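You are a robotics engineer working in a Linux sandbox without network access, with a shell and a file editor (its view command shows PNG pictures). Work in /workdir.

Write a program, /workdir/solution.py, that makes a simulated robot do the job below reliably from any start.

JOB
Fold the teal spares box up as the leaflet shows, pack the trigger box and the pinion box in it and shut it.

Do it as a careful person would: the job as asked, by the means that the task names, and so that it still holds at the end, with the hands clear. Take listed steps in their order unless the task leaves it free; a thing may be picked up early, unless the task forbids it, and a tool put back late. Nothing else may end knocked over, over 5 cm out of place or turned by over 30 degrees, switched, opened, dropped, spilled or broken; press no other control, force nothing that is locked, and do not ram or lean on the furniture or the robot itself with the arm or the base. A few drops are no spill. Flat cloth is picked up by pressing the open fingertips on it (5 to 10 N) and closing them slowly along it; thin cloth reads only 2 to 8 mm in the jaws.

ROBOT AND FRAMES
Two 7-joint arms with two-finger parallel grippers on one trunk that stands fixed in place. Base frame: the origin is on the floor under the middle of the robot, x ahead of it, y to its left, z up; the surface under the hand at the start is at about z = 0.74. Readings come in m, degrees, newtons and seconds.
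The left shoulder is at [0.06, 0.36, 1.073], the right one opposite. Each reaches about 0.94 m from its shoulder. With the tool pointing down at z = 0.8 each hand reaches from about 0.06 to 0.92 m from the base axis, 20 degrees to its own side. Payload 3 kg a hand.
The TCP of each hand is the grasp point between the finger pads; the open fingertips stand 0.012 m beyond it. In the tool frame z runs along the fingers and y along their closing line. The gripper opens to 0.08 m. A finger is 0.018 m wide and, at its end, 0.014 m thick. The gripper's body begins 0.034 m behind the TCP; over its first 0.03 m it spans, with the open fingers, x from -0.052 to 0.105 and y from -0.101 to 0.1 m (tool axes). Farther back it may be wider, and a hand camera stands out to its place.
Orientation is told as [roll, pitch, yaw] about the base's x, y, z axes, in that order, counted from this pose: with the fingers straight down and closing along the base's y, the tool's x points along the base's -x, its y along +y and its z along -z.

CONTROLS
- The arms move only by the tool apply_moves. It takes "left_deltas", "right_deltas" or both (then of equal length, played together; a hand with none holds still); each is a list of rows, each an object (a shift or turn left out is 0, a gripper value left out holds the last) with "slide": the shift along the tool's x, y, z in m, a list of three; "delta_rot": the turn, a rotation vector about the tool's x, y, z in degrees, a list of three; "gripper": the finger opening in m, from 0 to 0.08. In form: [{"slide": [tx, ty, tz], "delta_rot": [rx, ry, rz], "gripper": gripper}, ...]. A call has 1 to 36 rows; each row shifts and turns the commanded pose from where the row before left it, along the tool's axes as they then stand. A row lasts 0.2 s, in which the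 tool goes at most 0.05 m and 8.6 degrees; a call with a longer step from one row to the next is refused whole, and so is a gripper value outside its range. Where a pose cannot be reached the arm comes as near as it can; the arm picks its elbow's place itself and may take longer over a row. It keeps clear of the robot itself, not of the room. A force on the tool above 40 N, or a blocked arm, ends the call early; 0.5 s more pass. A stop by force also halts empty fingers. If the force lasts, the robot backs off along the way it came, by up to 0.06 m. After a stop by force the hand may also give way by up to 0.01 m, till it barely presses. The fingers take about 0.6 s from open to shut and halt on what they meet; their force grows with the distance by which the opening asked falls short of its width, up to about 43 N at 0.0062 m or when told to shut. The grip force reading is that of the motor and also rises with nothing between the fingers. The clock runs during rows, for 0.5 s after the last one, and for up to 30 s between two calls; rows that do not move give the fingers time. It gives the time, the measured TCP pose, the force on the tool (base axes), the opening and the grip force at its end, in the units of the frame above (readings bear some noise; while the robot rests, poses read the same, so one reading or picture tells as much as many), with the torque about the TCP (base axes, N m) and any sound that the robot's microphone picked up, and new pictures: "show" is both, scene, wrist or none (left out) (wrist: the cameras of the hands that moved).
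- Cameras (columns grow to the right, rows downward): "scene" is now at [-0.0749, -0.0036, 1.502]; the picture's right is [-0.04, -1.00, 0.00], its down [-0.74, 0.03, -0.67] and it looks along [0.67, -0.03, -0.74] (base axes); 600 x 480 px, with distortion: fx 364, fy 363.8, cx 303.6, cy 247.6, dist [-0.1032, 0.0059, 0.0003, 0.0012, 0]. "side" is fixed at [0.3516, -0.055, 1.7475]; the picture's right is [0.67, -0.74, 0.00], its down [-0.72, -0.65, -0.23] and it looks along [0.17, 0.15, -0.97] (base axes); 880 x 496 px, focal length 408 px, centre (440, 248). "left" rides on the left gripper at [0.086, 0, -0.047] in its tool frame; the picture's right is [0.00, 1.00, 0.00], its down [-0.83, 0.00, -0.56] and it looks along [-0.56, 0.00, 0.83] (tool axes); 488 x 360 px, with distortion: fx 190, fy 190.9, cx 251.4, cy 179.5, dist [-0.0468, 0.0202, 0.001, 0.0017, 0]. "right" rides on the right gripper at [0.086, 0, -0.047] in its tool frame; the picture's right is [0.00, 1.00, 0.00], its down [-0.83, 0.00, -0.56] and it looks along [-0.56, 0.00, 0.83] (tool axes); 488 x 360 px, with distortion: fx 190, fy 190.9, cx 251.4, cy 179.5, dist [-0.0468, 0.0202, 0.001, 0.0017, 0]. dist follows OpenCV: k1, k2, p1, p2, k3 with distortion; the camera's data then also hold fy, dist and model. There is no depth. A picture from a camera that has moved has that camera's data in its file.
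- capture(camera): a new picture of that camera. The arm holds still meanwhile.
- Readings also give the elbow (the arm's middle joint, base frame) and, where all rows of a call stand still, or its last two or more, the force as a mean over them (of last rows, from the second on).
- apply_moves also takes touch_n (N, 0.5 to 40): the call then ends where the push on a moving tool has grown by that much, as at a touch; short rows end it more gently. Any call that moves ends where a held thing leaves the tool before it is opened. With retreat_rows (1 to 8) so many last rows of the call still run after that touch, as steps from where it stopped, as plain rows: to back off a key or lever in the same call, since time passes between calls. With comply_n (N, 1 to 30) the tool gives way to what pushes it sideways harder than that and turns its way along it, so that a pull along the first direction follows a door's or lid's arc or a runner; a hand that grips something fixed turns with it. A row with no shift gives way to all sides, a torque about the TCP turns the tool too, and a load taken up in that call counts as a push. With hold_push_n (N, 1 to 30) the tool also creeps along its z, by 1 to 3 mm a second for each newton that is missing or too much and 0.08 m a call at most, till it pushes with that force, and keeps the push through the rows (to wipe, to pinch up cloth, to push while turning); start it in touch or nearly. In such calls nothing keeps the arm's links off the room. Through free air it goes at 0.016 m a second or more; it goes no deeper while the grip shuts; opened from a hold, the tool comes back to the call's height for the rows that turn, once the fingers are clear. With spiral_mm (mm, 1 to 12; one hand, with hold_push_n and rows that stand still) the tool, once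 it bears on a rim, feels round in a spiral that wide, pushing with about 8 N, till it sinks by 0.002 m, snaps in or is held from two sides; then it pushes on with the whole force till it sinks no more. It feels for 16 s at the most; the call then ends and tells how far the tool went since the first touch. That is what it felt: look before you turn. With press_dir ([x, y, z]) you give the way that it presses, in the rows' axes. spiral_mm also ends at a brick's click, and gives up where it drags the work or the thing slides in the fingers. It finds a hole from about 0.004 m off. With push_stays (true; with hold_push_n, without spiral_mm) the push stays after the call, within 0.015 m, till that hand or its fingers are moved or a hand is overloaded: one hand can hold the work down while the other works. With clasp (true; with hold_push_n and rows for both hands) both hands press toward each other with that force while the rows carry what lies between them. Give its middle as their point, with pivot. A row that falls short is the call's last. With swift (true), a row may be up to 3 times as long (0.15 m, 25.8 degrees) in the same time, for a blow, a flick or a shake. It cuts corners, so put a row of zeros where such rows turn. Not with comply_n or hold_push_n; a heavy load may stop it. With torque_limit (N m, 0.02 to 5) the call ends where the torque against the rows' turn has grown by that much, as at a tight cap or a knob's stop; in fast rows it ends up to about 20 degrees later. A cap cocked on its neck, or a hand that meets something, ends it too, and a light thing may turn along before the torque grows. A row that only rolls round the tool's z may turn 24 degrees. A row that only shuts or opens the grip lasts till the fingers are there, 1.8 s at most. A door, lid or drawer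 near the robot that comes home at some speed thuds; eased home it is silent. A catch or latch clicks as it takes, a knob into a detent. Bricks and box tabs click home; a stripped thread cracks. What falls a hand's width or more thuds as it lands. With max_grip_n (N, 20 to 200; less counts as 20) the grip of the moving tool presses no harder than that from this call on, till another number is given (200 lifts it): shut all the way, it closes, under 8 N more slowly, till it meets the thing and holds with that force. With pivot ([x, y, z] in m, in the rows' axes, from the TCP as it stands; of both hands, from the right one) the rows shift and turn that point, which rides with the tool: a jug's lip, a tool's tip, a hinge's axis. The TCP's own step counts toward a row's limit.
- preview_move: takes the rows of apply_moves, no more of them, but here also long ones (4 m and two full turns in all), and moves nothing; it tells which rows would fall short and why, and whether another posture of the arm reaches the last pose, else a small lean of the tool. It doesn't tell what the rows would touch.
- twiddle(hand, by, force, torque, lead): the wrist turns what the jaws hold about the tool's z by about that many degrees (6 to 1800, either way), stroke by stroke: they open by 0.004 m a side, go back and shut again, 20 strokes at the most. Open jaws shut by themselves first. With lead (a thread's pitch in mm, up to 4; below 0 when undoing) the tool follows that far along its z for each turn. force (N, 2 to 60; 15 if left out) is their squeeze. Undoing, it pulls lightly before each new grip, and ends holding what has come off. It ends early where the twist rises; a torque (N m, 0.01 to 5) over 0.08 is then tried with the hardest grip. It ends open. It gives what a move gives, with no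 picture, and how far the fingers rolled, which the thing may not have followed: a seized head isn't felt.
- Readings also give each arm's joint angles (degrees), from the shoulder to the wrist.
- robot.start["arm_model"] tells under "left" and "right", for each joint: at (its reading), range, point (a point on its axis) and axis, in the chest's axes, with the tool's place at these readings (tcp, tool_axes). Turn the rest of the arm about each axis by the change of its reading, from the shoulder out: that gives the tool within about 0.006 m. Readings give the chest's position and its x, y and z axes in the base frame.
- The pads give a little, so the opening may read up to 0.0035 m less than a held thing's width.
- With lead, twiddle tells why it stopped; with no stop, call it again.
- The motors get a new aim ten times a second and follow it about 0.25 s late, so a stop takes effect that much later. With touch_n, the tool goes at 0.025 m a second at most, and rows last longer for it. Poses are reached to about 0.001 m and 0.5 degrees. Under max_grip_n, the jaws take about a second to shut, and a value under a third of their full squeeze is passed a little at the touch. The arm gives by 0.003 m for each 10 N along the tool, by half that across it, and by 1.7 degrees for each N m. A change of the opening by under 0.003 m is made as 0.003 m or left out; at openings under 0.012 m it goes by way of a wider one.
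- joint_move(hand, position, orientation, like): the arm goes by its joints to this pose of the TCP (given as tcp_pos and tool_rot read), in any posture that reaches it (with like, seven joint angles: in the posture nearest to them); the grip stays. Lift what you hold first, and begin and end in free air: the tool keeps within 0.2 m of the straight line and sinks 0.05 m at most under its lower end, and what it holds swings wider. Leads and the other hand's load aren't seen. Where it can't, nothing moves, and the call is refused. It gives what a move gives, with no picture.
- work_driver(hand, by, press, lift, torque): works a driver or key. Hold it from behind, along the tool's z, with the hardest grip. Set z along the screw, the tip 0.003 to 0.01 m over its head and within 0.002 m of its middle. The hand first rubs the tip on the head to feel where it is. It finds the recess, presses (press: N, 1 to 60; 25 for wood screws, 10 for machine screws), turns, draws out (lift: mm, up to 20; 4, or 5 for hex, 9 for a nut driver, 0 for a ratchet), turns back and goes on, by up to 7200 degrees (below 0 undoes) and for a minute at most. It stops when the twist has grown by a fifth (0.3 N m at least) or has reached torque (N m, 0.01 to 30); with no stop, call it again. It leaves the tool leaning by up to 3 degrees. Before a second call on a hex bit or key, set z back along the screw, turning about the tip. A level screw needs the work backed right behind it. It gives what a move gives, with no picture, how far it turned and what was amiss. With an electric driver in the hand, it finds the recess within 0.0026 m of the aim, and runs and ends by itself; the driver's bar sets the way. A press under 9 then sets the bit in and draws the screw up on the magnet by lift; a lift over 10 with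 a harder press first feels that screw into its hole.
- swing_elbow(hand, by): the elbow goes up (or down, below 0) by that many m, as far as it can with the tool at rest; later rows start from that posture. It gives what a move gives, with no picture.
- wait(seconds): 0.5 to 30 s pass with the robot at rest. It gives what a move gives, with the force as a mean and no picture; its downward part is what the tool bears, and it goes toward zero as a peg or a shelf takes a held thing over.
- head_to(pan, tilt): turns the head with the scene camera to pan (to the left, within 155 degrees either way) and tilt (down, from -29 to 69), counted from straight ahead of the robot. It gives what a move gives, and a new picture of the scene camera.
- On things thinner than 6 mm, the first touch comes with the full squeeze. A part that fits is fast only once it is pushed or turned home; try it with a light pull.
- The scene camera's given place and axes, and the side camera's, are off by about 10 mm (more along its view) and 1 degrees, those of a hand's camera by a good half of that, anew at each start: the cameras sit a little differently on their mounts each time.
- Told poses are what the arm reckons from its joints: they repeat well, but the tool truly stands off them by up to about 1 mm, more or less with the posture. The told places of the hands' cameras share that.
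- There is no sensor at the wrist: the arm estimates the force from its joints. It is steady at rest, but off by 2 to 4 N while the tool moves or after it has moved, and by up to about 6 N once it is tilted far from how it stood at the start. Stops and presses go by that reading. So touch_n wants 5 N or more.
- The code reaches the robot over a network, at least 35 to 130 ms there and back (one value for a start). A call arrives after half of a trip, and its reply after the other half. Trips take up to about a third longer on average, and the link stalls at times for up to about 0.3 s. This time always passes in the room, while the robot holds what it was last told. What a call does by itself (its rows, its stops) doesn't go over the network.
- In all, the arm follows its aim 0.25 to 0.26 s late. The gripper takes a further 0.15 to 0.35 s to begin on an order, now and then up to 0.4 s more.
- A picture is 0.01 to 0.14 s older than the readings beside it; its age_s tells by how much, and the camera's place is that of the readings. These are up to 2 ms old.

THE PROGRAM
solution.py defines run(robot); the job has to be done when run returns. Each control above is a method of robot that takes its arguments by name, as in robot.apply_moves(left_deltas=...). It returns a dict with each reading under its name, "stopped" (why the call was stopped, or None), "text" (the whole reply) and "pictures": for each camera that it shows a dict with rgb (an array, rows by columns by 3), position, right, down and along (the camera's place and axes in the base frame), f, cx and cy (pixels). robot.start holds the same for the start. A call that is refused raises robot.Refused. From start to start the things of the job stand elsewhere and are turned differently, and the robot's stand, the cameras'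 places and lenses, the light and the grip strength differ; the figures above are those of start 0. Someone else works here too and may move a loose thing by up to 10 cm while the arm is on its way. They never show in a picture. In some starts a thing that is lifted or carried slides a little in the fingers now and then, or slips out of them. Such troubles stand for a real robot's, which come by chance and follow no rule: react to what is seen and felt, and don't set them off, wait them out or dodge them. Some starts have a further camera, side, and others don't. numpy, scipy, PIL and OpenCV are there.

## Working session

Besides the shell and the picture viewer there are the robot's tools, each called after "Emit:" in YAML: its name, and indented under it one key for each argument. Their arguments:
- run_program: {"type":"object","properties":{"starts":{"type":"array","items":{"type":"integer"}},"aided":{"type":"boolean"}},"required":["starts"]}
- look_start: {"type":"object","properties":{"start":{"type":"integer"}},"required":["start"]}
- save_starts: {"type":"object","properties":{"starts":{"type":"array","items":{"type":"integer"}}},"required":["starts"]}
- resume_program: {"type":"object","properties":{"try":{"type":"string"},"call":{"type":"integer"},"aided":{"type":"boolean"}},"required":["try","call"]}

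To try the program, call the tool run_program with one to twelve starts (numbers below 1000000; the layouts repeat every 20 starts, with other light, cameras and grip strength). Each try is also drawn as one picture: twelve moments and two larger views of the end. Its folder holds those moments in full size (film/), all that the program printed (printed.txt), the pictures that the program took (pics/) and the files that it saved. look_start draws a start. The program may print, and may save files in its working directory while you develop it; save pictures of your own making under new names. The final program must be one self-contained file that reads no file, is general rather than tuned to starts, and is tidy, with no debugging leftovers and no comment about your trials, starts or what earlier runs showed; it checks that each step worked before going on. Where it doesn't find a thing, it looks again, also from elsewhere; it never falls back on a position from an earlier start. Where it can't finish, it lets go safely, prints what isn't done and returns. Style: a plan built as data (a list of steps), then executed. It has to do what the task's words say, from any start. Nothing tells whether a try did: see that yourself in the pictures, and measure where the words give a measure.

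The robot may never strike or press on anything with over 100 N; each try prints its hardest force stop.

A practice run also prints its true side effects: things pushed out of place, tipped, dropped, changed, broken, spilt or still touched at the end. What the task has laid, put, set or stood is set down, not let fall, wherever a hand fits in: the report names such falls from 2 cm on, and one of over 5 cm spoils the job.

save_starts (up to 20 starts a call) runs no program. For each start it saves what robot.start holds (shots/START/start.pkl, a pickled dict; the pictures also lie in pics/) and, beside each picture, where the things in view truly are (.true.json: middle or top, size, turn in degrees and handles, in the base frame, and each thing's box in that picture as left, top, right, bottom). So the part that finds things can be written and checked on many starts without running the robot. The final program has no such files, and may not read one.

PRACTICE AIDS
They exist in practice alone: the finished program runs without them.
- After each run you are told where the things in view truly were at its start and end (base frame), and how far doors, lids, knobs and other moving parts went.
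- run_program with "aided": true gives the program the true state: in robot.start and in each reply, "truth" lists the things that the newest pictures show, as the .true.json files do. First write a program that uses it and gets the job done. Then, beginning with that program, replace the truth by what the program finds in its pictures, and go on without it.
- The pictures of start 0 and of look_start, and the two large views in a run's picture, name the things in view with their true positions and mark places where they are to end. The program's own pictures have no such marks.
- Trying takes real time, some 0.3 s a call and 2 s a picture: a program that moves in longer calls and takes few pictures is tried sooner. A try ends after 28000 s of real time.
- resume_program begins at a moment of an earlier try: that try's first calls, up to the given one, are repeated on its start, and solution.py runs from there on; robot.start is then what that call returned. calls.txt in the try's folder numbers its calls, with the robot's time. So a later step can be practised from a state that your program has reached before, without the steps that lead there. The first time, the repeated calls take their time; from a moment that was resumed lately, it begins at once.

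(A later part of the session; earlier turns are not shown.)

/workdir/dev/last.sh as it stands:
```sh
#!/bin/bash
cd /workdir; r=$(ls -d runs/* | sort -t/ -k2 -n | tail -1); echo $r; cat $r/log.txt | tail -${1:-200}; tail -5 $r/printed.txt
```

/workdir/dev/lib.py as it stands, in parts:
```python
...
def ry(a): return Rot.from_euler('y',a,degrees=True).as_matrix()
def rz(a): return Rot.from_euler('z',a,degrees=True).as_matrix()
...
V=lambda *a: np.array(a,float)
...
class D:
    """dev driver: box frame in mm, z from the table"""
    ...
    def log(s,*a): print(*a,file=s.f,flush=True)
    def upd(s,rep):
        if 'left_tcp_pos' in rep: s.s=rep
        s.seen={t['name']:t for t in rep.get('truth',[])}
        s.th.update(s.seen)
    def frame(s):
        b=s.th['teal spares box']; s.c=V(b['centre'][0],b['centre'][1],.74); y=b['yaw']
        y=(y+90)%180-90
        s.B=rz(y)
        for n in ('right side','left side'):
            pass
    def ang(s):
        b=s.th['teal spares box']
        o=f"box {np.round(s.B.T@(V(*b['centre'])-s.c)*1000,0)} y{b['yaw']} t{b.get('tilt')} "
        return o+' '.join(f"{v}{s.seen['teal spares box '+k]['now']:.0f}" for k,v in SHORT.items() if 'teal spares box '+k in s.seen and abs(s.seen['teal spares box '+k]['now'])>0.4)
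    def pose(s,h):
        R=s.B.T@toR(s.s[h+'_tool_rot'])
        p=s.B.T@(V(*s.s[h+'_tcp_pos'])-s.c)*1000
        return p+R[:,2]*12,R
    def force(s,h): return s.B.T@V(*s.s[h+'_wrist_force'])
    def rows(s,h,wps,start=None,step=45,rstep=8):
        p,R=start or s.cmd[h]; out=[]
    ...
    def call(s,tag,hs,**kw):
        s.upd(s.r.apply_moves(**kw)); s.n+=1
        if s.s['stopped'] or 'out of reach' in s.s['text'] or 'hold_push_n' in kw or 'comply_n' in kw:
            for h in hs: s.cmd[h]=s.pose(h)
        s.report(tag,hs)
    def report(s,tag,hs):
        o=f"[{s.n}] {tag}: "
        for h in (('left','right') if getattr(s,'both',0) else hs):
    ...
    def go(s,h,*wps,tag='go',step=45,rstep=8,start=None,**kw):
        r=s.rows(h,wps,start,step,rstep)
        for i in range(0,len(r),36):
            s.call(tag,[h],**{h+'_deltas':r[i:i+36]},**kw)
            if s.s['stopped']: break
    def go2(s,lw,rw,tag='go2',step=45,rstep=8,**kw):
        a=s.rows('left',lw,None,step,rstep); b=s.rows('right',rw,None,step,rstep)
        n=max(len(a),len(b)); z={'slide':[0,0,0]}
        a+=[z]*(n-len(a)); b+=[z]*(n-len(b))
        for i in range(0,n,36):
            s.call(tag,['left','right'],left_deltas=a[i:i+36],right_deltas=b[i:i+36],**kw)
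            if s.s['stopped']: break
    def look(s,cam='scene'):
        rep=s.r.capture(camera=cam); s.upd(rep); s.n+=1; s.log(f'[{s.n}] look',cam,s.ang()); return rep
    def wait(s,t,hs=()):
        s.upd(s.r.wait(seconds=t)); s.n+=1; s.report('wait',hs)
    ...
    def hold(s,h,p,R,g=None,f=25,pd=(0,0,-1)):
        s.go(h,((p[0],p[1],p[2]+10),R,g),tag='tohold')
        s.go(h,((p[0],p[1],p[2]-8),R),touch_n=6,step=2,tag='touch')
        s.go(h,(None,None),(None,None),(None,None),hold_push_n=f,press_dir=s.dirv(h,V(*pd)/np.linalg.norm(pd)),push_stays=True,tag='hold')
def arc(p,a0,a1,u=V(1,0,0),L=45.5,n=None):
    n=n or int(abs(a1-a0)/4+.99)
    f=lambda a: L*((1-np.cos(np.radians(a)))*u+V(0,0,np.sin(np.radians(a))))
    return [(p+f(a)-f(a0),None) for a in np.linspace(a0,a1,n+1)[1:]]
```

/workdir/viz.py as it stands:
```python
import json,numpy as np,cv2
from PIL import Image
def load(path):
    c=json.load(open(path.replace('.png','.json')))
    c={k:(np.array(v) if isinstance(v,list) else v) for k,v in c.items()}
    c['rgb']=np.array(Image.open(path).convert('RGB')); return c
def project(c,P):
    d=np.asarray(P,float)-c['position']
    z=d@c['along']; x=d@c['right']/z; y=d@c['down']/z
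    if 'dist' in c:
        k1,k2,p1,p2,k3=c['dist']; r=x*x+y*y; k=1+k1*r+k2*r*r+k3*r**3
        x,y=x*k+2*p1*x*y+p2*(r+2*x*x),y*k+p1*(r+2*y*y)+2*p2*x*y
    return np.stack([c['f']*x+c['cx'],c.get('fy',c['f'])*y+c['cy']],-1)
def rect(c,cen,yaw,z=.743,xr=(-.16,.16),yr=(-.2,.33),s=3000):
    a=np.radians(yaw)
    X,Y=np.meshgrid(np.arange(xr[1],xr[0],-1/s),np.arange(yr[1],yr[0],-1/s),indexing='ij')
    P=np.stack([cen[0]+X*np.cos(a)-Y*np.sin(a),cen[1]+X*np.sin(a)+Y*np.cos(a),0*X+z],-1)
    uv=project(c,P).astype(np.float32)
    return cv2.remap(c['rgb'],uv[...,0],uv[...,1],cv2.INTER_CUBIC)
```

```bash
cd /workdir
cp dev/lib.py dev/lib1.py
python - <<'EOF'
s=open('/workdir/dev/lib.py').read()
old=s[s.index("    def frame(s):"):s.index("    def ang(s):")]
new='''    def frame(s):
        b=s.th['teal spares box']; c=V(b['centre'][0],b['centre'][1],.74); y=(b['yaw']+90)%180-90
        P={'left side':(-91.5,0),'right side':(91.5,0),'front wall':(0,-81.5),'back wall':(0,81.5)}
        A=[(0,0)]; Bq=[c[:2]*1000]
        for k,v in P.items():
            if 'teal spares box '+k in s.seen: A.append(v); Bq.append(V(*s.seen['teal spares box '+k]['pivot'][:2])*1000)
        A=np.array(A,float); Bq=np.array(Bq)
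        if len(A)>=4:
            a=A-A.mean(0); q=Bq-Bq.mean(0)
            y2=np.degrees(np.arctan2((a[:,0]*q[:,1]-a[:,1]*q[:,0]).sum(),(a*q).sum()))
            y=np.clip(y2,y-.5,y+.5); c[:2]=(Bq.mean(0)-rz(y)[:2,:2]@A.mean(0))/1000
        B=rz(y)
        if hasattr(s,'cmd'):
            for h,(p,R) in s.cmd.items(): s.cmd[h]=(B.T@(s.B@p+(s.c-c)*1000),B.T@s.B@R)
        s.c=c; s.B=B
'''
s=s.replace(old,new)
s+='''
Z=V(0,0,1); X=V(1,0,0); Y=V(0,1,0)
def tool(cam,lean=0,toward=None):
    """fingers down, camera toward cam, upper part leaning by lean degrees toward `toward` (default cam)"""
    x=V(*cam); R=np.stack([x,np.cross(-Z,x),-Z],1)
    t=x if toward is None else V(*toward)
    return Rot.from_rotvec(np.cross(Z,t)*lean,degrees=True).as_matrix()@R
def turn(d,h,p,R,g=None,tag='turn'):
    """move with yaw kept in the arm's range"""
    p0,Ra=d.cmd[h]
    mid=-60 if h=='left' else 40
    def yw(Q):
        Q=d.B@Q; return (np.degrees(np.arctan2(-Q[1,0],-Q[0,0]))-mid+180)%360-180+mid
    dy=yw(R)-yw(Ra); w=[]
    if abs(dy)>100: w.append(((p0+V(*p))/2,rz(dy/2)@Ra,g))
    d.go(h,*w,(p,R,g),tag=tag)
'''
open('/workdir/dev/lib.py','w').write(s)
EOF
cat > dev/fold.py <<'EOF'
def up(d,h,z=110):
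    p,R=d.pose(h); d.cmd[h]=(p,R) if d.force(h)[2]<12 else d.cmd[h]
    d.go(h,((p[0],p[1],z),None),tag='up')
def lift(d,h,H,u,L,R,g,key,pre=8,to=32):
    P=lambda r,z: H+u*r+Z*z
    d.go(h,(P(L+14,60),R,g),(P(L+14,6),R))
    d.go(h,(P(L+14,-5),R),touch_n=5,step=1,tag='touch table')
    z=d.pose(h)[0][2]
    d.go(h,(P(L+14,z+1),R),(P(L,z+1),R),touch_n=6,step=2,tag='touch edge')
    r=(d.pose(h)[0]-H)@u
    q=P(r-pre,z+.3)
    d.go(h,(P(r+1,z+.3),R),(q,R),(q,R),*arc(q,0,to,u=-u,L=L,n=6),tag='lift')
    d.go(h,(P(r+5,L*np.sin(np.radians(to))),R),tag='back')
    return r-9-L,z
def bend(d,h,H,u,L,R,a0,a1,dwell,tilt=28,z0=0.3):
    """second stroke and over-bend"""
    def W(r,z,t=0):
        Q=Rot.from_rotvec(np.cross(Z,u)*t,degrees=True).as_matrix()
        return (H+u*r+Z*z+Q@u*9,Q@R)
    c=lambda a: np.cos(np.radians(a)); s=lambda a: np.sin(np.radians(a))
    zt=max(L*s(a0)-7,1.2); dz=L*s(a0)-zt
    w=[W(L+5,z0+zt)]+[W(L*c(b)-2,z0+L*s(b)-dz) for b in np.linspace(a0,70,9)]
    r=L-9.5
    for b in np.linspace(85,a1,7):
        w.append(W(r*c(b)+1.5*s(b),1.5+r*s(b)-1.5*c(b),tilt*min(1,(b-80)/45)))
    d.go(h,*w,tag=f'bend {a1}',step=15)
    d.wait(dwell,[h])
    d.go(h,*w[-2:-7:-1],W(L*.6,L-5),W(L*.6,L+40),tag='back',step=25)
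EOF
cat > dev/e9.py <<'EOF'
def run(robot):
    d=D(robot); d.both=1
    d.go2([((160,0,150),tool(-X),80)],[((-60,0,150),tool(-X,20),80)])
    d.hold('right',(-35,0,6),tool(-X,20),f=30,pd=(-.2,0,-1))
    d.frame()
    e,z=lift(d,'left',V(91.5,0,0),X,45.5,tool(-X),80,'RS')
    d.frame()
    bend(d,'left',V(91.5,0,0),X,45.5,tool(-X),9,133,8)
    up(d,'right')
    turn(d,'left',(120,150,200),tool(X)); d.go('right',((-150,0,110),tool(-X))); d.look(); d.frame()
    d.go('left',((25,0,110),tool(X,-3)))
    d.hold('left',(25,0,4),tool(X,-3),f=30,pd=(-.3,0,-1))
    d.frame()
    e,z=lift(d,'right',V(-91.5,0,0),-X,45.5,tool(-X),80,'LS')
    d.frame()
    bend(d,'right',V(-91.5,0,0),-X,45.5,tool(-X),9,133,8)
    up(d,'left')
    d.look('side')
EOF
cat > dev/mk.sh <<'EOF'
#!/bin/bash
cat /workdir/dev/lib.py /workdir/dev/fold.py /workdir/dev/$1.py > /workdir/solution.py
EOF
dev/mk.sh e9
```

```text
(no output)
```

Emit:
run_program:
  starts: [14]
  aided: true

```text
start 14: the program ran to its end; ended at 73 s after 30 calls; force stops 1, the hardest at 40 N; side effects: none; picture: runs/021_start14/film.png
truly, at the start (base frame, m): teal spares box middle [0.518, 0.091, 0.741], turned 9.0 degrees; trigger box middle [0.633, -0.313, 0.754], turned -109.0 degrees; teal spares box inside top [0.518, 0.093, 0.743], turned 9.0 degrees; pinion box middle [0.617, -0.157, 0.756], turned -104.0 degrees; teal spares box back wall middle [0.502, 0.194, 0.741], turned to -0.0 degrees (shut 90.0, open 0.0); teal spares box left side middle [0.406, 0.073, 0.741], turned to 0.0 degrees (shut 90.0, open 0.0); teal spares box left back ear middle [0.389, 0.175, 0.741], turned to 0.0 degrees (shut 90.0, open 0.0); teal spares box right side middle [0.631, 0.109, 0.741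], turned to 0.0 degrees (shut 90.0, open 0.0); teal spares box right back ear middle [0.614, 0.212, 0.741], turned to 0.0 degrees (shut 90.0, open 0.0); teal spares box lid middle [0.486, 0.292, 0.741], turned to 0.0 degrees (shut 90.0, open 0.0); teal spares box front wall middle [0.535, -0.012, 0.741], turned to -0.0 degrees (shut 90.0, open 0.0); teal spares box wall top middle [0.539, -0.037, 0.741], turned to -0.0 degrees (shut 90.0, open 0.0); teal spares box left lid wing middle [0.382, 0.278, 0.741], turned to 0.0 degrees (shut 90.0, open 0.0); teal spares box left front ear middle [0.423, -0.033, 0.741], turned to -0.0 degrees (shut 90.0, open 0.0); teal spares box right lid wing middle [0.588, 0.311, 0.741], turned to 0.0 degrees (shut 90.0, open 0.0); teal spares box right front ear middle [0.648, 0.004, 0.741], turned to -0.0 degrees (shut 90.0, open 0.0)
truly, at the end (base frame, m): teal spares box middle [0.537, 0.094, 0.741], turned 10.0 degrees; trigger box middle [0.633, -0.313, 0.754], turned -109.0 degrees; teal spares box inside top [0.537, 0.096, 0.743], turned 10.0 degrees; pinion box middle [0.617, -0.157, 0.756], turned -104.0 degrees; teal spares box left side middle [0.424, 0.075, 0.742], turned to 0.3 degrees (shut 90.0, open 0.0); teal spares box left back ear middle [0.407, 0.178, 0.742], turned to 0.1 degrees (shut 90.0, open 0.0); teal spares box left front ear middle [0.442, -0.03, 0.742], turned to 0.0 degrees (shut 90.0, open 0.0); teal spares box right side middle [0.632, 0.11, 0.764], turned to 78.2 degrees (shut 90.0, open 0.0); teal spares box back wall middle [0.52, 0.197, 0.741], turned to -0.0 degrees (shut 90.0, open 0.0); teal spares box front wall middle [0.554, -0.008, 0.742], turned to 0.0 degrees (shut 90.0, open 0.0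); teal spares box wall top middle [0.559, -0.034, 0.742], turned to -0.0 degrees (shut 90.0, open 0.0); teal spares box right back ear middle [0.615, 0.213, 0.763], turned to -0.0 degrees (shut 90.0, open 0.0); teal spares box right front ear middle [0.65, 0.005, 0.764], turned to -0.0 degrees (shut 90.0, open 0.0); teal spares box inner wall middle [0.563, -0.059, 0.742], turned to -0.0 degrees (shut 90.0, open 0.0); teal spares box left lid wing middle [0.4, 0.28, 0.742], turned to 0.0 degrees (shut 90.0, open 0.0); teal spares box lid middle [0.503, 0.295, 0.741], turned to 0.0 degrees (shut 90.0, open 0.0)
truly, parts that move: teal spares box back wall turns from 90 (shut) to 0 (open) degrees: -0 at the start, -0 to 0.1 on the way, -0 at the end; teal spares box left side turns from 90 (shut) to 0 (open) degrees: 0 at the start, 0 to 0.3 on the way, 0.3 at the end; teal spares box left back ear turns from 90 (shut) to 0 (open) degrees: 0 at the start, 0 to 0.1 on the way, 0.1 at the end; teal spares box right side turns from 90 (shut) to 0 (open) degrees: 0 at the start, 0 to 133.3 on the way, 78.2 at the end; teal spares box right back ear turns from 90 (shut) to 0 (open) degrees: 0 at the start, 0 to 0 on the way, -0 at the end; teal spares box lid turns from 90 (shut) to 0 (open) degrees: 0 at the start, -0.1 to 0 on the way, 0 at the end; teal spares box front wall turns from 90 (shut) to 0 (open) degrees: -0 at the start, -0 to -0 on the way, 0 at the end; teal spares box wall top turns from 90 (shut) to 0 (open) degrees: -0 at the start, -0 to -0 on the way, -0 at the end
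```

```bash
cd /workdir && dev/last.sh | cut -c1-260
```

```text
runs/021_start14
[1] go2: l (160.3 -0.2 149.5) F(-2.6 1.1 0.9) g80.0 r (-59.8 -0.6 150.3) F(-0.4 1.1 0.5) g80.0 box [-0. -0.  1.] y9.0 t0 
[2] tohold: l (160.3 -0.1 149.5) F(-2.2 0.5 1.6) g80.0 r (-34.4 -1.0 16.1) F(-0.1 1.3 0.5) g80.0 box [-0. -0.  1.] y9.0 t0 
[3] touch: l (160.3 -0.2 149.5) F(-2.2 0.4 1.8) g80.0 r (-35.2 -0.4 6.1) F(-1.2 0.6 1.9) g80.0 box [-0. -0.  1.] y9.0 t0  TOUCH
[4] hold: l (159.9 -0.3 149.8) F(-2.3 0.5 1.6) g80.0 r (-35.2 -0.2 5.7) F(0.2 -5.5 29.9) g79.8 box [-0. -0.  1.] y9.0 t0 
[5] go: l (150.4 0.2 6.1) F(-1.7 0.1 1.4) g80.0 r (-35.2 -0.5 5.7) F(-0.1 -5.9 32.1) g79.8 box [-0. -0.  1.] y9.0 t0 
[6] touch table: l (151.3 0.0 0.6) F(-1.5 -0.8 2.8) g80.0 r (-35.2 -0.5 5.7) F(-0.2 -5.8 32.0) g79.8 box [-0. -0.  1.] y9.0 t0  TOUCH
[7] touch edge: l (145.5 1.2 1.7) F(0.8 0.7 1.2) g80.0 r (-35.2 -0.4 5.7) F(-0.3 -5.8 32.1) g79.8 box [-0. -0.  1.] y9.0 t0 RS1 TOUCH
[8] lift: l (135.6 0.7 27.2) F(9.7 -0.7 2.4) g80.0 r (-36.7 0.4 5.7) F(-4.4 -5.1 32.4) g79.8 box [-1.  1.  1.] y9.0 t0 RS36
[9] back: l (150.2 -0.2 23.4) F(-1.9 0.4 1.2) g80.0 r (-36.7 0.4 5.7) F(-5.0 -5.1 33.3) g79.8 box [-1.  1.  1.] y9.0 t0 RS13
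[10] bend 133: l (75.2 -0.5 25.4) F(-1.0 -0.6 3.8) g79.8 r (-35.2 -0.2 5.7) F(-2.7 -2.6 30.0) g80.0 box [ 0. -0.  1.] y9.0 t0 RS133
[11] wait: l (75.0 -0.3 25.3) F(-1.3 -0.5 3.8) g79.8 r (-35.2 -0.1 5.7) F(-2.3 -2.5 30.0) g80.0 box [ 0. -0.  1.] y9.0 t0 RS133
[12] back: l (127.7 -0.3 85.4) F(-1.8 0.5 1.7) g80.0 r (-35.2 -0.1 5.7) F(-2.8 -2.8 30.8) g80.0 box [ 0. -0.  1.] y9.0 t0 RS78
[13] up: l (128.1 0.0 84.5) F(-2.2 0.1 0.3) g80.0 r (-37.6 -1.1 94.8) F(-1.5 0.0 0.5) g80.0 box [-1.  0.  1.] y9.0 t0 RS78
[14] turn: l (121.8 149.9 199.7) F(-2.2 -1.1 1.3) g80.0 r (-37.5 -0.8 94.9) F(-2.0 0.2 1.6) g80.0 box [-1.  0.  1.] y9.0 t0 RS78
[15] go: l (120.9 149.6 199.7) F(-2.4 1.2 1.2) g80.0 r (-152.2 0.0 97.2) F(-0.7 0.7 -0.2) g80.0 box [-1.  0.  1.] y9.0 t0 RS78
[16] look scene box [-1.  0.  1.] y9.0 t0 RS78
[17] go: l (24.8 0.3 110.1) F(-2.1 0.2 2.0) g80.0 r (-151.6 -0.3 97.2) F(-1.0 0.2 1.9) g80.0 box [0. 0. 1.] y9.0 t0 RS78
[18] tohold: l (24.3 -0.9 14.0) F(-2.0 -0.5 2.0) g80.0 r (-151.6 -0.4 97.1) F(-1.9 0.7 2.4) g80.0 box [0. 0. 1.] y9.0 t0 RS78
[19] touch: l (24.8 -0.9 3.9) F(-2.5 -0.4 2.4) g80.0 r (-151.5 -0.4 97.1) F(-1.5 0.6 2.2) g80.0 box [0. 0. 1.] y9.0 t0 RS78 TOUCH
[20] hold: l (24.6 -0.8 3.4) F(3.8 4.3 29.6) g80.0 r (-151.7 -0.4 97.2) F(-1.6 0.6 2.2) g80.0 box [0. 0. 1.] y9.0 t0 RS78
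[21] go: l (24.6 -0.7 3.9) F(-0.8 -0.6 3.7) g79.8 r (-154.0 0.5 0.2) F(-0.5 -0.3 1.5) g80.0 box [-1.  1.  1.] y9.0 t0 RS78 STOP row 4 (right hand): the force on the tool passed its limit at 40 N (the readings are from after the stop); the commanded pose is now
[22] touch table: l (24.4 -0.7 3.9) F(-1.4 -0.7 1.7) g80.0 r (-153.9 0.5 0.3) F(-0.7 -0.5 0.9) g80.0 box [-1.  1.  1.] y9.0 t0 RS78 TOUCH
[23] touch edge: l (24.5 -0.7 3.9) F(-1.6 -0.6 1.8) g80.0 r (-136.6 -0.4 1.4) F(-3.1 0.6 0.7) g80.0 box [ 9. -0.  2.] y10.0 t0 RS78
[24] lift: l (24.6 -0.6 3.9) F(-2.3 -0.1 1.5) g80.0 r (-128.2 0.1 4.6) F(-2.8 0.3 1.6) g80.0 box [17. -0.  1.] y9.0 t0 RS78 TXT right hand out of reach, approached as far as the arm can: row 5 (row 5: the arm would meet the other arm; short by 0.004 m and 0.0 
[25] back: l (24.6 -0.7 4.1) F(-2.8 -0.2 0.8) g80.0 r (-141.7 -0.9 24.3) F(-0.4 1.3 1.5) g80.0 box [17. -0.  1.] y9.0 t0 RS78
[26] bend 133: l (7.1 -0.5 3.9) F(-2.8 -0.0 0.9) g80.0 r (-146.2 -0.4 2.1) F(0.9 1.1 1.4) g80.0 box [-0. -0.  1.] y9.0 t0 RS78 TXT right hand out of reach, approached as far as the arm can: row 4 (row 4: the arm would meet the other arm; short by 0.005 m and 0
[27] wait: l (7.0 -0.6 3.9) F(-2.8 -0.1 1.1) g80.0 r (-146.3 -0.4 2.2) F(0.9 1.0 1.3) g80.0 box [-0. -0.  1.] y9.0 t0 RS78
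[28] back: l (6.9 -0.6 4.0) F(-2.9 -0.4 1.1) g80.0 r (-88.3 -0.2 32.9) F(-1.3 0.3 -0.3) g80.0 box [ 4. -1.  1.] y10.0 t0 RS78 TXT right hand out of reach, approached as far as the arm can: row 7 (row 7: the arm would meet the other arm; short by 0.005 m and 5.
[29] up: l (7.2 -0.1 109.3) F(-1.8 0.1 0.7) g80.0 r (-88.4 -0.0 32.7) F(-2.1 -0.3 -0.1) g80.0 box [ 4. -1.  1.] y10.0 t0 RS78
[30] look side box [ 4. -1.  1.] y10.0 t0 RS78
```

```bash
cd /workdir && cat > dev/lay2.py <<'EOF'
import sys; sys.path.insert(0,'/workdir')
from viz import *
T=[]
for i in range(20):
    c=load(f'shots/{i}/pics/000_scene.png')
    im=rect(c,(0,0),0,.74,(.15,1.05),(-.5,.7),370).copy()
    for x in (.3,.5,.7,.9): cv2.line(im,(0,int((1.05-x)*370)),(500,int((1.05-x)*370)),(255,255,0),1)
    for y in (-.2,0,.2,.4): cv2.line(im,(int((.7-y)*370),0),(int((.7-y)*370),400),(255,255,0) if y else (255,255,255),1)
    cv2.putText(im,str(i),(3,20),0,.7,(255,0,255),2)
    T.append(im)
Image.fromarray(np.vstack([np.hstack(T[k:k+4]) for k in range(0,20,4)])).save('pics/lay2.png')
EOF
python dev/lay2.py
```

```text
(no output)
```

View /workdir/pics/lay2.png

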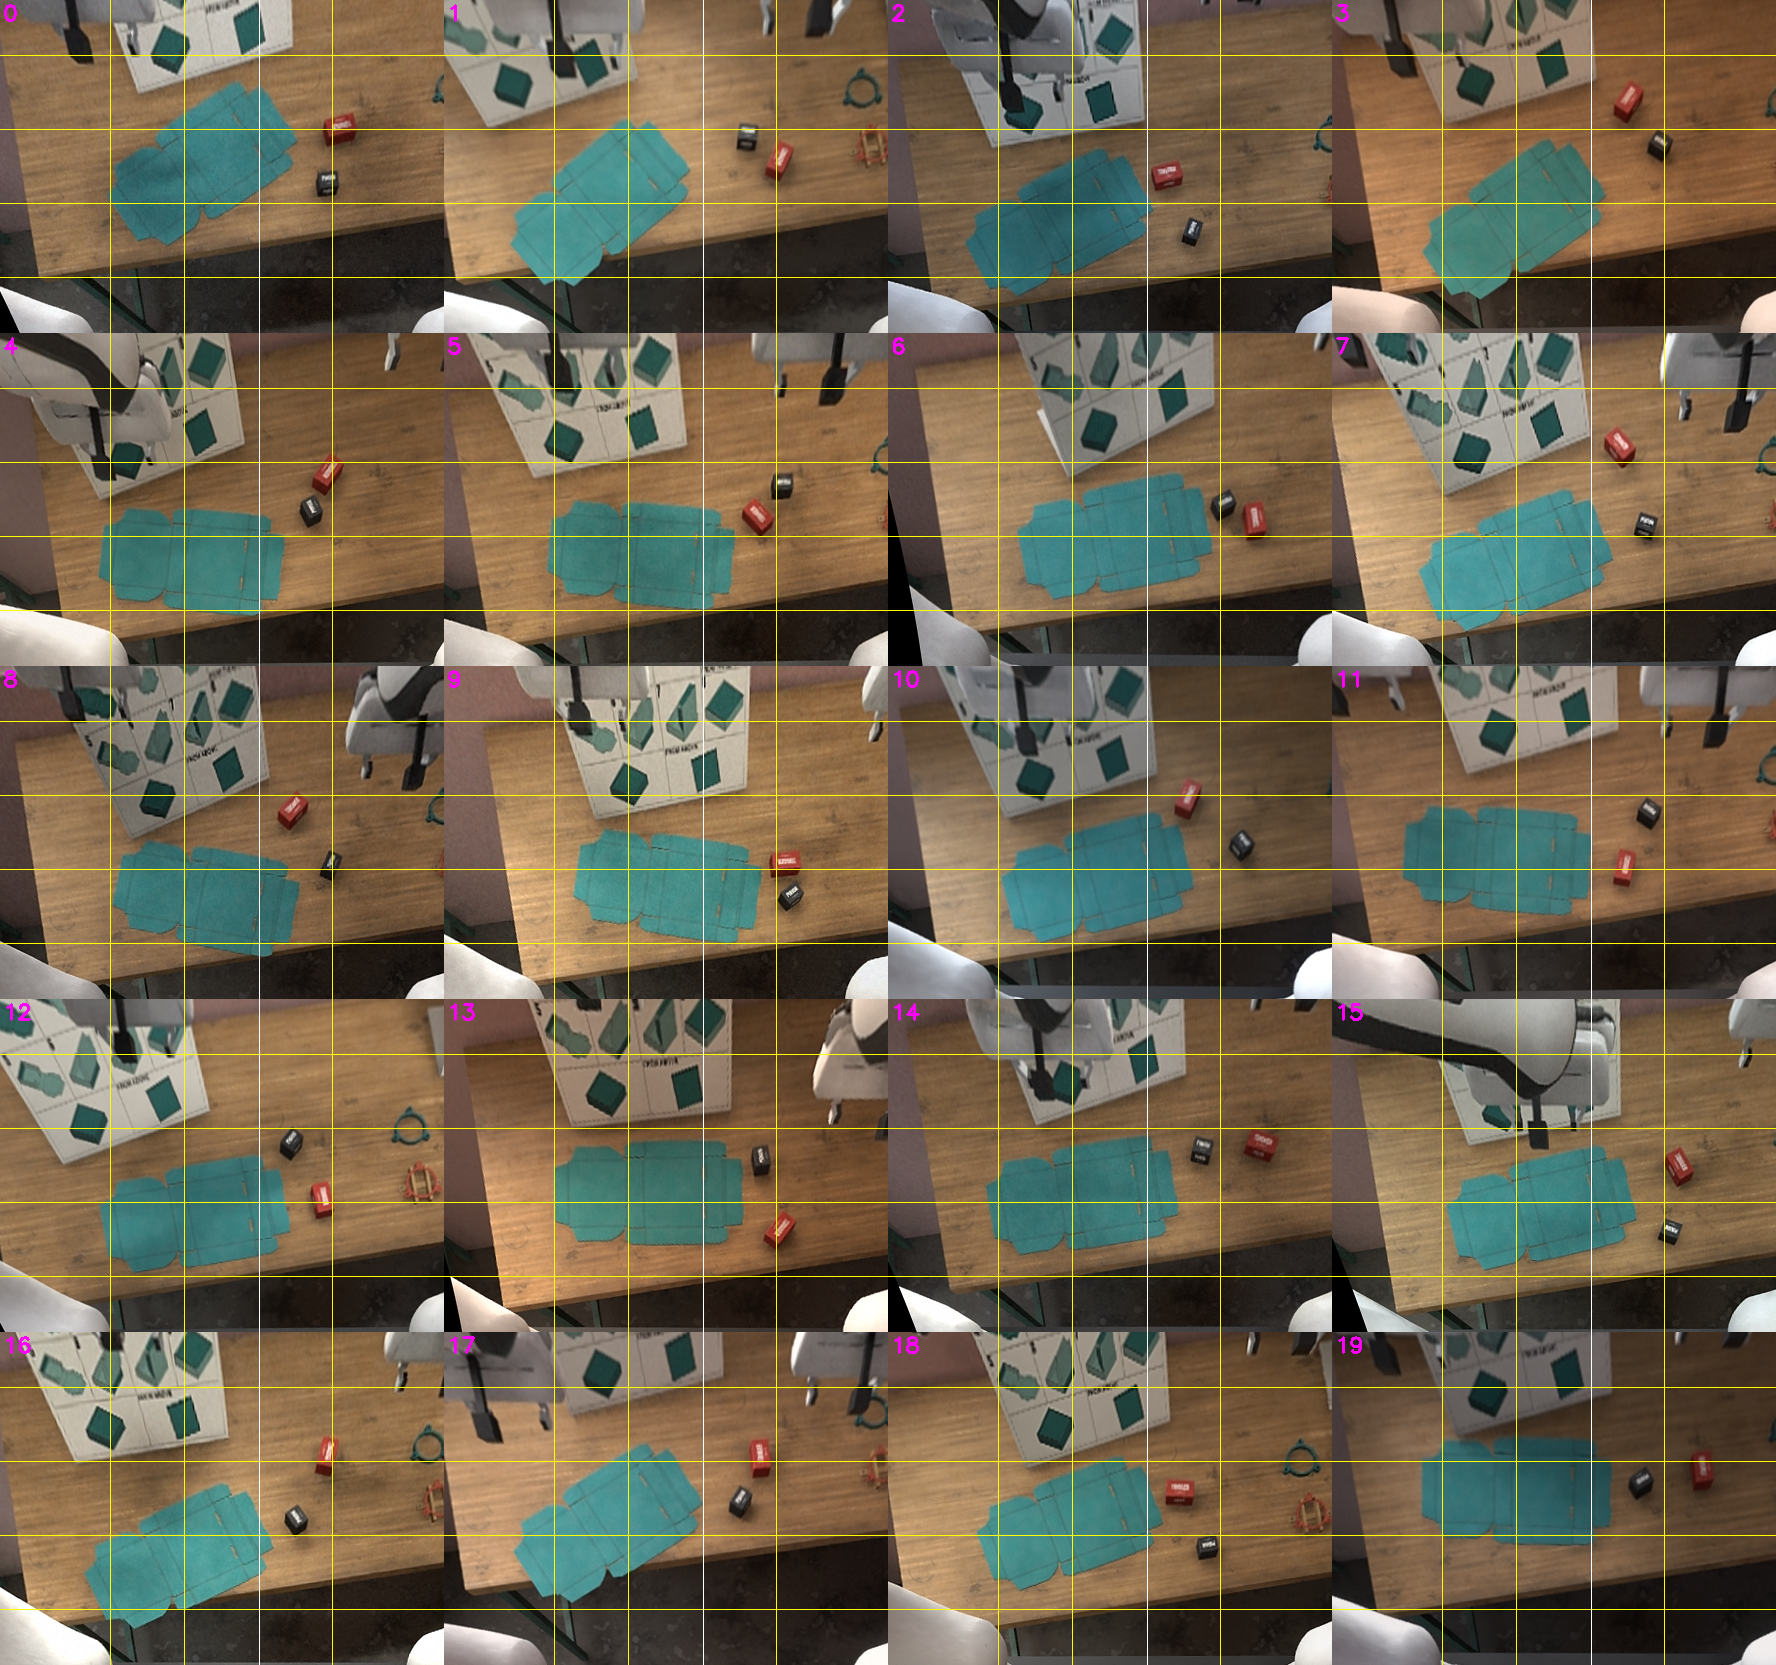

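```bash
cd /workdir && python - <<'EOF'
s=open('dev/lib.py').read()
s=s.replace("""            for h in hs: s.cmd[h]=s.pose(h)
""","""            for h in hs: s.cmd[h]=s.pose(h)
        for h in hs:
            if np.linalg.norm(s.force(h))<6 and np.linalg.norm(s.cmd[h][0]-s.pose(h)[0])>2.5: s.cmd[h]=s.pose(h)
""")
open('dev/lib.py','w').write(s)
EOF
cat > dev/e10.py <<'EOF'
import re
def run(robot):
    d=D(robot); d.both=1
    def scan(name,L,Rr,u,h='right',p0=None):
        r=d.rows(h,[(d.cmd[h][0]+u*180,None)],step=5.01); d.cmd[h]=(d.cmd[h][0]-u*180,d.cmd[h][1])
        t=robot.preview_move(**{h+'_deltas':r})['text']
        m=re.search(r'row (\d+)',t)
        o='left' if h=='right' else 'right'
        d.log(name,'min sep',(d.cmd[o][0]-d.cmd[h][0])@u-5*int(m.group(1)) if m else None,t[:110].replace('\n',' '),d.s['left_elbow'],d.s['right_elbow'])
    for c in ((.44,.08),(.54,.15),(.44,.28),(.52,.24)):
        d.cmd={h:(d.B@p+d.c*1000,d.B@R) for h,(p,R) in d.cmd.items()}
        d.c=V(*c,.74); d.B=rz(8)
        d.cmd={h:(d.B.T@(p-d.c*1000),d.B.T@R) for h,(p,R) in d.cmd.items()}
        d.log('==',c)
        d.go('right',((-200,-20,60),tool(-X)),((-200,0,60),tool(-X)))
        turn(d,'left',(25,0,70),tool(X))
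        for sy,sx in ((0,0),(12,0),(12,4),(0,10)):
            d.go('left',((25,0,65),ry(sx)@tool(X,sy,Y)))
            scan(f'lean y{sy} x{sx}',0,0,X)
EOF
dev/mk.sh e10
```

```text
(no output)
```

Emit:
run_program:
  starts: [14]
  aided: true

```text
start 14: the program ran to its end; ended at 34 s after 40 calls; force stops 0; side effects: none; picture: runs/022_start14/film.png
truly, at the start (base frame, m): teal spares box middle [0.518, 0.091, 0.741], turned 9.0 degrees; trigger box middle [0.633, -0.313, 0.754], turned -109.0 degrees; teal spares box inside top [0.518, 0.093, 0.743], turned 9.0 degrees; pinion box middle [0.617, -0.157, 0.756], turned -104.0 degrees; teal spares box back wall middle [0.502, 0.194, 0.741], turned to -0.0 degrees (shut 90.0, open 0.0); teal spares box left side middle [0.406, 0.073, 0.741], turned to 0.0 degrees (shut 90.0, open 0.0); teal spares box left back ear middle [0.389, 0.175, 0.741], turned to 0.0 degrees (shut 90.0, open 0.0); teal spares box right side middle [0.631, 0.109, 0.741], turned to 0.0 degrees (shut 90.0, open 0.0); teal spares box right back ear middle [0.614, 0.212, 0.741], turned to 0.0 degrees (shut 90.0, open 0.0); teal spares box lid middle [0.486, 0.292, 0.741], turned to 0.0 degrees (shut 90.0, open 0.0); teal spares box front wall middle [0.535, -0.012, 0.741], turned to -0.0 degrees (shut 90.0, open 0.0); teal spares box wall top middle [0.539, -0.037, 0.741], turned to -0.0 degrees (shut 90.0, open 0.0); teal spares box left lid wing middle [0.382, 0.278, 0.741], turned to 0.0 degrees (shut 90.0, open 0.0); teal spares box left front ear middle [0.423, -0.033, 0.741], turned to -0.0 degrees (shut 90.0, open 0.0); teal spares box right lid wing middle [0.588, 0.311, 0.741], turned to 0.0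 degrees (shut 90.0, open 0.0); teal spares box right front ear middle [0.648, 0.004, 0.741], turned to -0.0 degrees (shut 90.0, open 0.0)
truly, at the end (base frame, m): teal spares box middle [0.518, 0.091, 0.741], turned 9.0 degrees; trigger box middle [0.633, -0.313, 0.754], turned -109.0 degrees; teal spares box inside top [0.518, 0.093, 0.743], turned 9.0 degrees; pinion box middle [0.617, -0.157, 0.756], turned -104.0 degrees; teal spares box back wall middle [0.502, 0.194, 0.741], turned to -0.0 degrees (shut 90.0, open 0.0); teal spares box right back ear middle [0.614, 0.212, 0.741], turned to 0.0 degrees (shut 90.0, open 0.0); teal spares box lid middle [0.486, 0.292, 0.741], turned to 0.0 degrees (shut 90.0, open 0.0); teal spares box right lid wing middle [0.588, 0.311, 0.741], turned to 0.0 degrees (shut 90.0, open 0.0); teal spares box left back ear middle [0.389, 0.175, 0.741], turned to 0.0 degrees (shut 90.0, open 0.0); teal spares box left lid wing middle [0.382, 0.278, 0.741], turned to 0.0 degrees (shut 90.0, open 0.0); teal spares box right side middle [0.631, 0.109, 0.741], turned to 0.0 degrees (shut 90.0, open 0.0); teal spares box lid flap middle [0.47, 0.385, 0.741], turned to 0.0 degrees (shut 90.0, open 0.0); teal spares box left side middle [0.406, 0.073, 0.741], turned to 0.0 degrees (shut 90.0, open 0.0); teal spares box front wall middle [0.535, -0.012, 0.741], turned to -0.0 degrees (shut 90.0, open 0.0); teal spares box right front ear middle [0.648, 0.004, 0.741], turned to -0.0 degrees (shut 90.0, open 0.0); teal spares box left front ear middle [0.423, -0.033, 0.741], turned to -0.0 degrees (shut 90.0, open 0.0)
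truly, parts that move: teal spares box back wall turns from 90 (shut) to 0 (open) degrees: -0 at the start, -0 to -0 on the way, -0 at the end; teal spares box left side turns from 90 (shut) to 0 (open) degrees: 0 at the start, 0 to 0 on the way, 0 at the end; teal spares box left back ear turns from 90 (shut) to 0 (open) degrees: 0 at the start, 0 to 0 on the way, 0 at the end; teal spares box right side turns from 90 (shut) to 0 (open) degrees: 0 at the start, 0 to 0 on the way, 0 at the end; teal spares box right back ear turns from 90 (shut) to 0 (open) degrees: 0 at the start, 0 to 0 on the way, 0 at the end; teal spares box lid turns from 90 (shut) to 0 (open) degrees: 0 at the start, 0 to 0 on the way, 0 at the end; teal spares box front wall turns from 90 (shut) to 0 (open) degrees: -0 at the start, -0 to -0 on the way, -0 at the end; teal spares box wall top turns from 90 (shut) to 0 (open) degrees: -0 at the start, -0 to -0 on the way, -0 at the end
```

```bash
cd /workdir && dev/last.sh | grep -v '^\[' | cut -c1-260;  dev/last.sh | grep -E 'TXT|STOP' | cut -c1-300
```

```text
runs/022_start14
== (0.44, 0.08)
lean y0 x0 min sep 210.0 right hand would fall short: row 3, 4, 5, 6, 7, 8, 9, 10, 11, 12, 13, 14, 15, 16, 17, 18, 19, 20, 21, 22, 23,  [0.2249, 0.288, 1.3449] [0.1629, -0.23, 1.3541]
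lean y12 x0 min sep 205.0 right hand would fall short: row 4, 5, 6, 7, 8, 9, 10, 11, 12, 13, 14, 15, 16, 17, 18, 19, 20, 21, 22, 23, 24, [0.236, 0.315, 1.3439] [0.1629, -0.23, 1.3541]
lean y12 x4 min sep 190.0 right hand would fall short: row 7, 8, 9, 10, 11, 12, 13, 14, 15, 16, 17, 18, 19, 20, 21, 22, 23, 24, 25, 26,  [0.24, 0.3191, 1.3431] [0.1629, -0.23, 1.3541]
lean y0 x10 min sep 175.0 right hand would fall short: row 10, 11, 12, 13, 14, 15, 16, 17, 18, 19, 20, 21, 22, 23, 24, 25, 26, 27, 28, 2 [0.2421, 0.3, 1.337] [0.1629, -0.23, 1.3541]
== (0.54, 0.15)
lean y0 x0 min sep 204.4770715896973 right hand would fall short: row 17, 18, 19, 20, 21, 22, 23, 24, 25, 26, 27, 28, 29, 30, 31, 32, 33, 34, 35, 3 [0.2648, 0.3177, 1.324] [0.1829, -0.2219, 1.3419]
lean y12 x0 min sep 194.4770715896973 right hand would fall short: row 19, 20, 21, 22, 23, 24, 25, 26, 27, 28, 29, 30, 31, 32, 33, 34, 35, 36 (row 1 [0.27, 0.3509, 1.3229] [0.1829, -0.2219, 1.3419]
lean y12 x4 min sep 179.4770715896973 right hand would fall short: row 22, 23, 24, 25, 26, 27, 28, 29, 30, 31, 32, 33, 34, 35, 36 (row 22: the arm w [0.2751, 0.356, 1.3189] [0.1829, -0.2219, 1.3419]
lean y0 x10 min sep 169.4770715896973 right hand would fall short: row 24, 25, 26, 27, 28, 29, 30, 31, 32, 33, 34, 35, 36 (row 24: the arm would mee [0.2811, 0.3321, 1.3119] [0.1829, -0.2219, 1.3419]
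== (0.44, 0.28)
lean y0 x0 min sep 210.0 right hand would fall short: row 3, 4, 5, 6, 7, 8, 9, 10, 11, 12, 13, 14, 15, 16, 17, 18, 19, 20, 21, 22, 23,  [0.198, 0.3589, 1.369] [0.186, -0.133, 1.271]
lean y12 x0 min sep 175.0 right hand would fall short: row 10, 11, 12, 13, 14, 15, 16, 17, 18, 19, 20, 21, 22, 23, 24, 25, 26, 27, 28, 2 [0.2, 0.3802, 1.3671] [0.186, -0.133, 1.271]
lean y12 x4 min sep 160.0 right hand would fall short: row 13, 14, 15, 16, 17, 18, 19, 20, 21, 22, 23, 24, 25, 26, 27, 28, 29, 30, 31, 3 [0.2011, 0.3809, 1.3671] [0.186, -0.133, 1.271]
lean y0 x10 min sep 155.0 right hand would fall short: row 14, 15, 16, 17, 18, 19, 20, 21, 22, 23, 24, 25, 26, 27, 28, 29, 30, 31, 32, 3 [0.209, 0.3671, 1.364] [0.186, -0.133, 1.271]
== (0.52, 0.24)
lean y0 x0 min sep 217.14714882297085 right hand would fall short: row 6, 7, 8, 9, 10, 11, 12, 13, 14, 15, 16, 17, 18, 19, 20, 21, 22, 23, 24, 25, 2 [0.2461, 0.3581, 1.342] [0.2038, -0.1561, 1.283]
lean y12 x0 min sep 197.14714882297085 right hand would fall short: row 10, 11, 12, 13, 14, 15, 16, 17, 18, 19, 20, 21, 22, 23, 24, 25, 26, 27, 28, 2 [0.2469, 0.392, 1.3392] [0.2038, -0.1561, 1.283]
lean y12 x4 min sep 182.14714882297085 right hand would fall short: row 13, 14, 15, 16, 17, 18, 19, 20, 21, 22, 23, 24, 25, 26, 27, 28, 29, 30, 31, 3 [0.251, 0.3971, 1.336] [0.2038, -0.1561, 1.283]
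lean y0 x10 min sep 172.14714882297085 right hand would fall short: row 15, 16, 17, 18, 19, 20, 21, 22, 23, 24, 25, 26, 27, 28, 29, 30, 31, 32, 33, 3 [0.2601, 0.3712, 1.3309] [0.2038, -0.1561, 1.283]
[7] go: l (-84.1 -56.0 66.1) F(-1.1 -0.5 1.4) g80.0 r (-264.5 -41.7 59.5) F(-2.0 0.2 -0.1) g80.0 box [-30. -55.   1.] y9.0 t0  TXT right hand out of reach, approached as far as the arm can: row 2 (row 2: the arm would meet the other arm; short by 0.03 m and 0.0 degrees)
[19] go: l (-49.1 50.8 66.1) F(-1.8 -0.0 0.4) g80.0 r (-222.1 0.8 60.1) F(-0.3 -0.1 0.7) g80.0 box [ -23. -147.    1.] y9.0 t0  TXT right hand out of reach, approached as far as the arm can: row 3 (row 3: the arm would meet the other arm; short by 0.031 m and 0.0 degrees)
```

```bash
cd /workdir && cat > dev/e10.py <<'EOF'
import re
def run(robot):
    d=D(robot); d.both=1
    def scan(name,h,o,y=0):
        d.go(h,((-220,y,70),tool(-X)))
        d.go(h,((-60,y,70),tool(-X)),step=5)
        d.log(name,'sep %.0f'%(d.pose(o)[0]-d.pose(h)[0])[0],d.s['left_elbow'],d.s['right_elbow'],d.s['left_joint angles'],d.s['right_joint angles'])
        d.go(h,((-220,y,70),tool(-X)))
    for c in ((.46,.08),(.48,.26)):
        d.cmd={h:(d.B@p+d.c*1000,d.B@R) for h,(p,R) in d.cmd.items()}
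        d.c=V(*c,.74); d.B=rz(8)
        d.cmd={h:(d.B.T@(p-d.c*1000),d.B.T@R) for h,(p,R) in d.cmd.items()}
        d.log('==',c)
        for o,h,sg in (('left','right',1),('right','left',-1)):
            d.go(h,((-100,-250*sg,150),None)); d.go(o,((0,250*sg,150),None))
            turn(d,h,(-220,-50*sg,70),tool(-X))
            turn(d,o,(25,100*sg,150),tool(X)); d.go(o,((25,0,70),None))
            scan(f'far {o}',h,o)
            scan(f'far {o} off45',h,o,-45*sg)
            d.upd(robot.swing_elbow(hand=o,by=-.12))
            scan(f'far {o} swung',h,o)
            if c[1]<.1: d.look('side')
            d.upd(robot.swing_elbow(hand=o,by=.12))
EOF
dev/mk.sh e10
```

```text
(no output)
```

Emit:
run_program:
  starts: [14]
  aided: true

```text
start 14: the program ran to its end; ended at 144 s after 67 calls; force stops 0; side effects: none; picture: runs/023_start14/film.png
truly, at the start (base frame, m): teal spares box middle [0.518, 0.091, 0.741], turned 9.0 degrees; trigger box middle [0.633, -0.313, 0.754], turned -109.0 degrees; teal spares box inside top [0.518, 0.093, 0.743], turned 9.0 degrees; pinion box middle [0.617, -0.157, 0.756], turned -104.0 degrees; teal spares box back wall middle [0.502, 0.194, 0.741], turned to -0.0 degrees (shut 90.0, open 0.0); teal spares box left side middle [0.406, 0.073, 0.741], turned to 0.0 degrees (shut 90.0, open 0.0); teal spares box left back ear middle [0.389, 0.175, 0.741], turned to 0.0 degrees (shut 90.0, open 0.0); teal spares box right side middle [0.631, 0.109, 0.741], turned to 0.0 degrees (shut 90.0, open 0.0); teal spares box right back ear middle [0.614, 0.212, 0.741], turned to 0.0 degrees (shut 90.0, open 0.0); teal spares box lid middle [0.486, 0.292, 0.741], turned to 0.0 degrees (shut 90.0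, open 0.0); teal spares box front wall middle [0.535, -0.012, 0.741], turned to -0.0 degrees (shut 90.0, open 0.0); teal spares box wall top middle [0.539, -0.037, 0.741], turned to -0.0 degrees (shut 90.0, open 0.0); teal spares box left lid wing middle [0.382, 0.278, 0.741], turned to 0.0 degrees (shut 90.0, open 0.0); teal spares box left front ear middle [0.423, -0.033, 0.741], turned to -0.0 degrees (shut 90.0, open 0.0); teal spares box right lid wing middle [0.588, 0.311, 0.741], turned to 0.0 degrees (shut 90.0, open 0.0); teal spares box right front ear middle [0.648, 0.004, 0.741], turned to -0.0 degrees (shut 90.0, open 0.0)
truly, at the end (base frame, m): teal spares box middle [0.518, 0.091, 0.741], turned 9.0 degrees; trigger box middle [0.633, -0.313, 0.754], turned -109.0 degrees; teal spares box inside top [0.518, 0.093, 0.743], turned 9.0 degrees; pinion box middle [0.617, -0.157, 0.756], turned -104.0 degrees; teal spares box lid middle [0.486, 0.292, 0.741], turned to 0.0 degrees (shut 90.0, open 0.0); teal spares box left lid wing middle [0.382, 0.278, 0.741], turned to 0.0 degrees (shut 90.0, open 0.0); teal spares box back wall middle [0.502, 0.194, 0.741], turned to -0.0 degrees (shut 90.0, open 0.0); teal spares box right lid wing middle [0.588, 0.311, 0.741], turned to 0.0 degrees (shut 90.0, open 0.0); teal spares box left back ear middle [0.389, 0.175, 0.741], turned to 0.0 degrees (shut 90.0, open 0.0); teal spares box right back ear middle [0.614, 0.212, 0.741], turned to 0.0 degrees (shut 90.0, open 0.0); teal spares box lid flap middle [0.47, 0.385, 0.741], turned to 0.0 degrees (shut 90.0, open 0.0); teal spares box right side middle [0.631, 0.109, 0.741], turned to 0.0 degrees (shut 90.0, open 0.0); teal spares box left side middle [0.406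, 0.073, 0.741], turned to 0.0 degrees (shut 90.0, open 0.0); teal spares box front wall middle [0.535, -0.012, 0.741], turned to -0.0 degrees (shut 90.0, open 0.0); teal spares box right front ear middle [0.648, 0.004, 0.741], turned to -0.0 degrees (shut 90.0, open 0.0); teal spares box wall top middle [0.539, -0.037, 0.741], turned to -0.0 degrees (shut 90.0, open 0.0)
truly, parts that move: teal spares box back wall turns from 90 (shut) to 0 (open) degrees: -0 at the start, -0 to -0 on the way, -0 at the end; teal spares box left side turns from 90 (shut) to 0 (open) degrees: 0 at the start, 0 to 0 on the way, 0 at the end; teal spares box left back ear turns from 90 (shut) to 0 (open) degrees: 0 at the start, 0 to 0 on the way, 0 at the end; teal spares box right side turns from 90 (shut) to 0 (open) degrees: 0 at the start, 0 to 0 on the way, 0 at the end; teal spares box right back ear turns from 90 (shut) to 0 (open) degrees: 0 at the start, 0 to 0 on the way, 0 at the end; teal spares box lid turns from 90 (shut) to 0 (open) degrees: 0 at the start, 0 to 0 on the way, 0 at the end; teal spares box front wall turns from 90 (shut) to 0 (open) degrees: -0 at the start, -0 to -0 on the way, -0 at the end; teal spares box wall top turns from 90 (shut) to 0 (open) degrees: -0 at the start, -0 to -0 on the way, -0 at the end
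```

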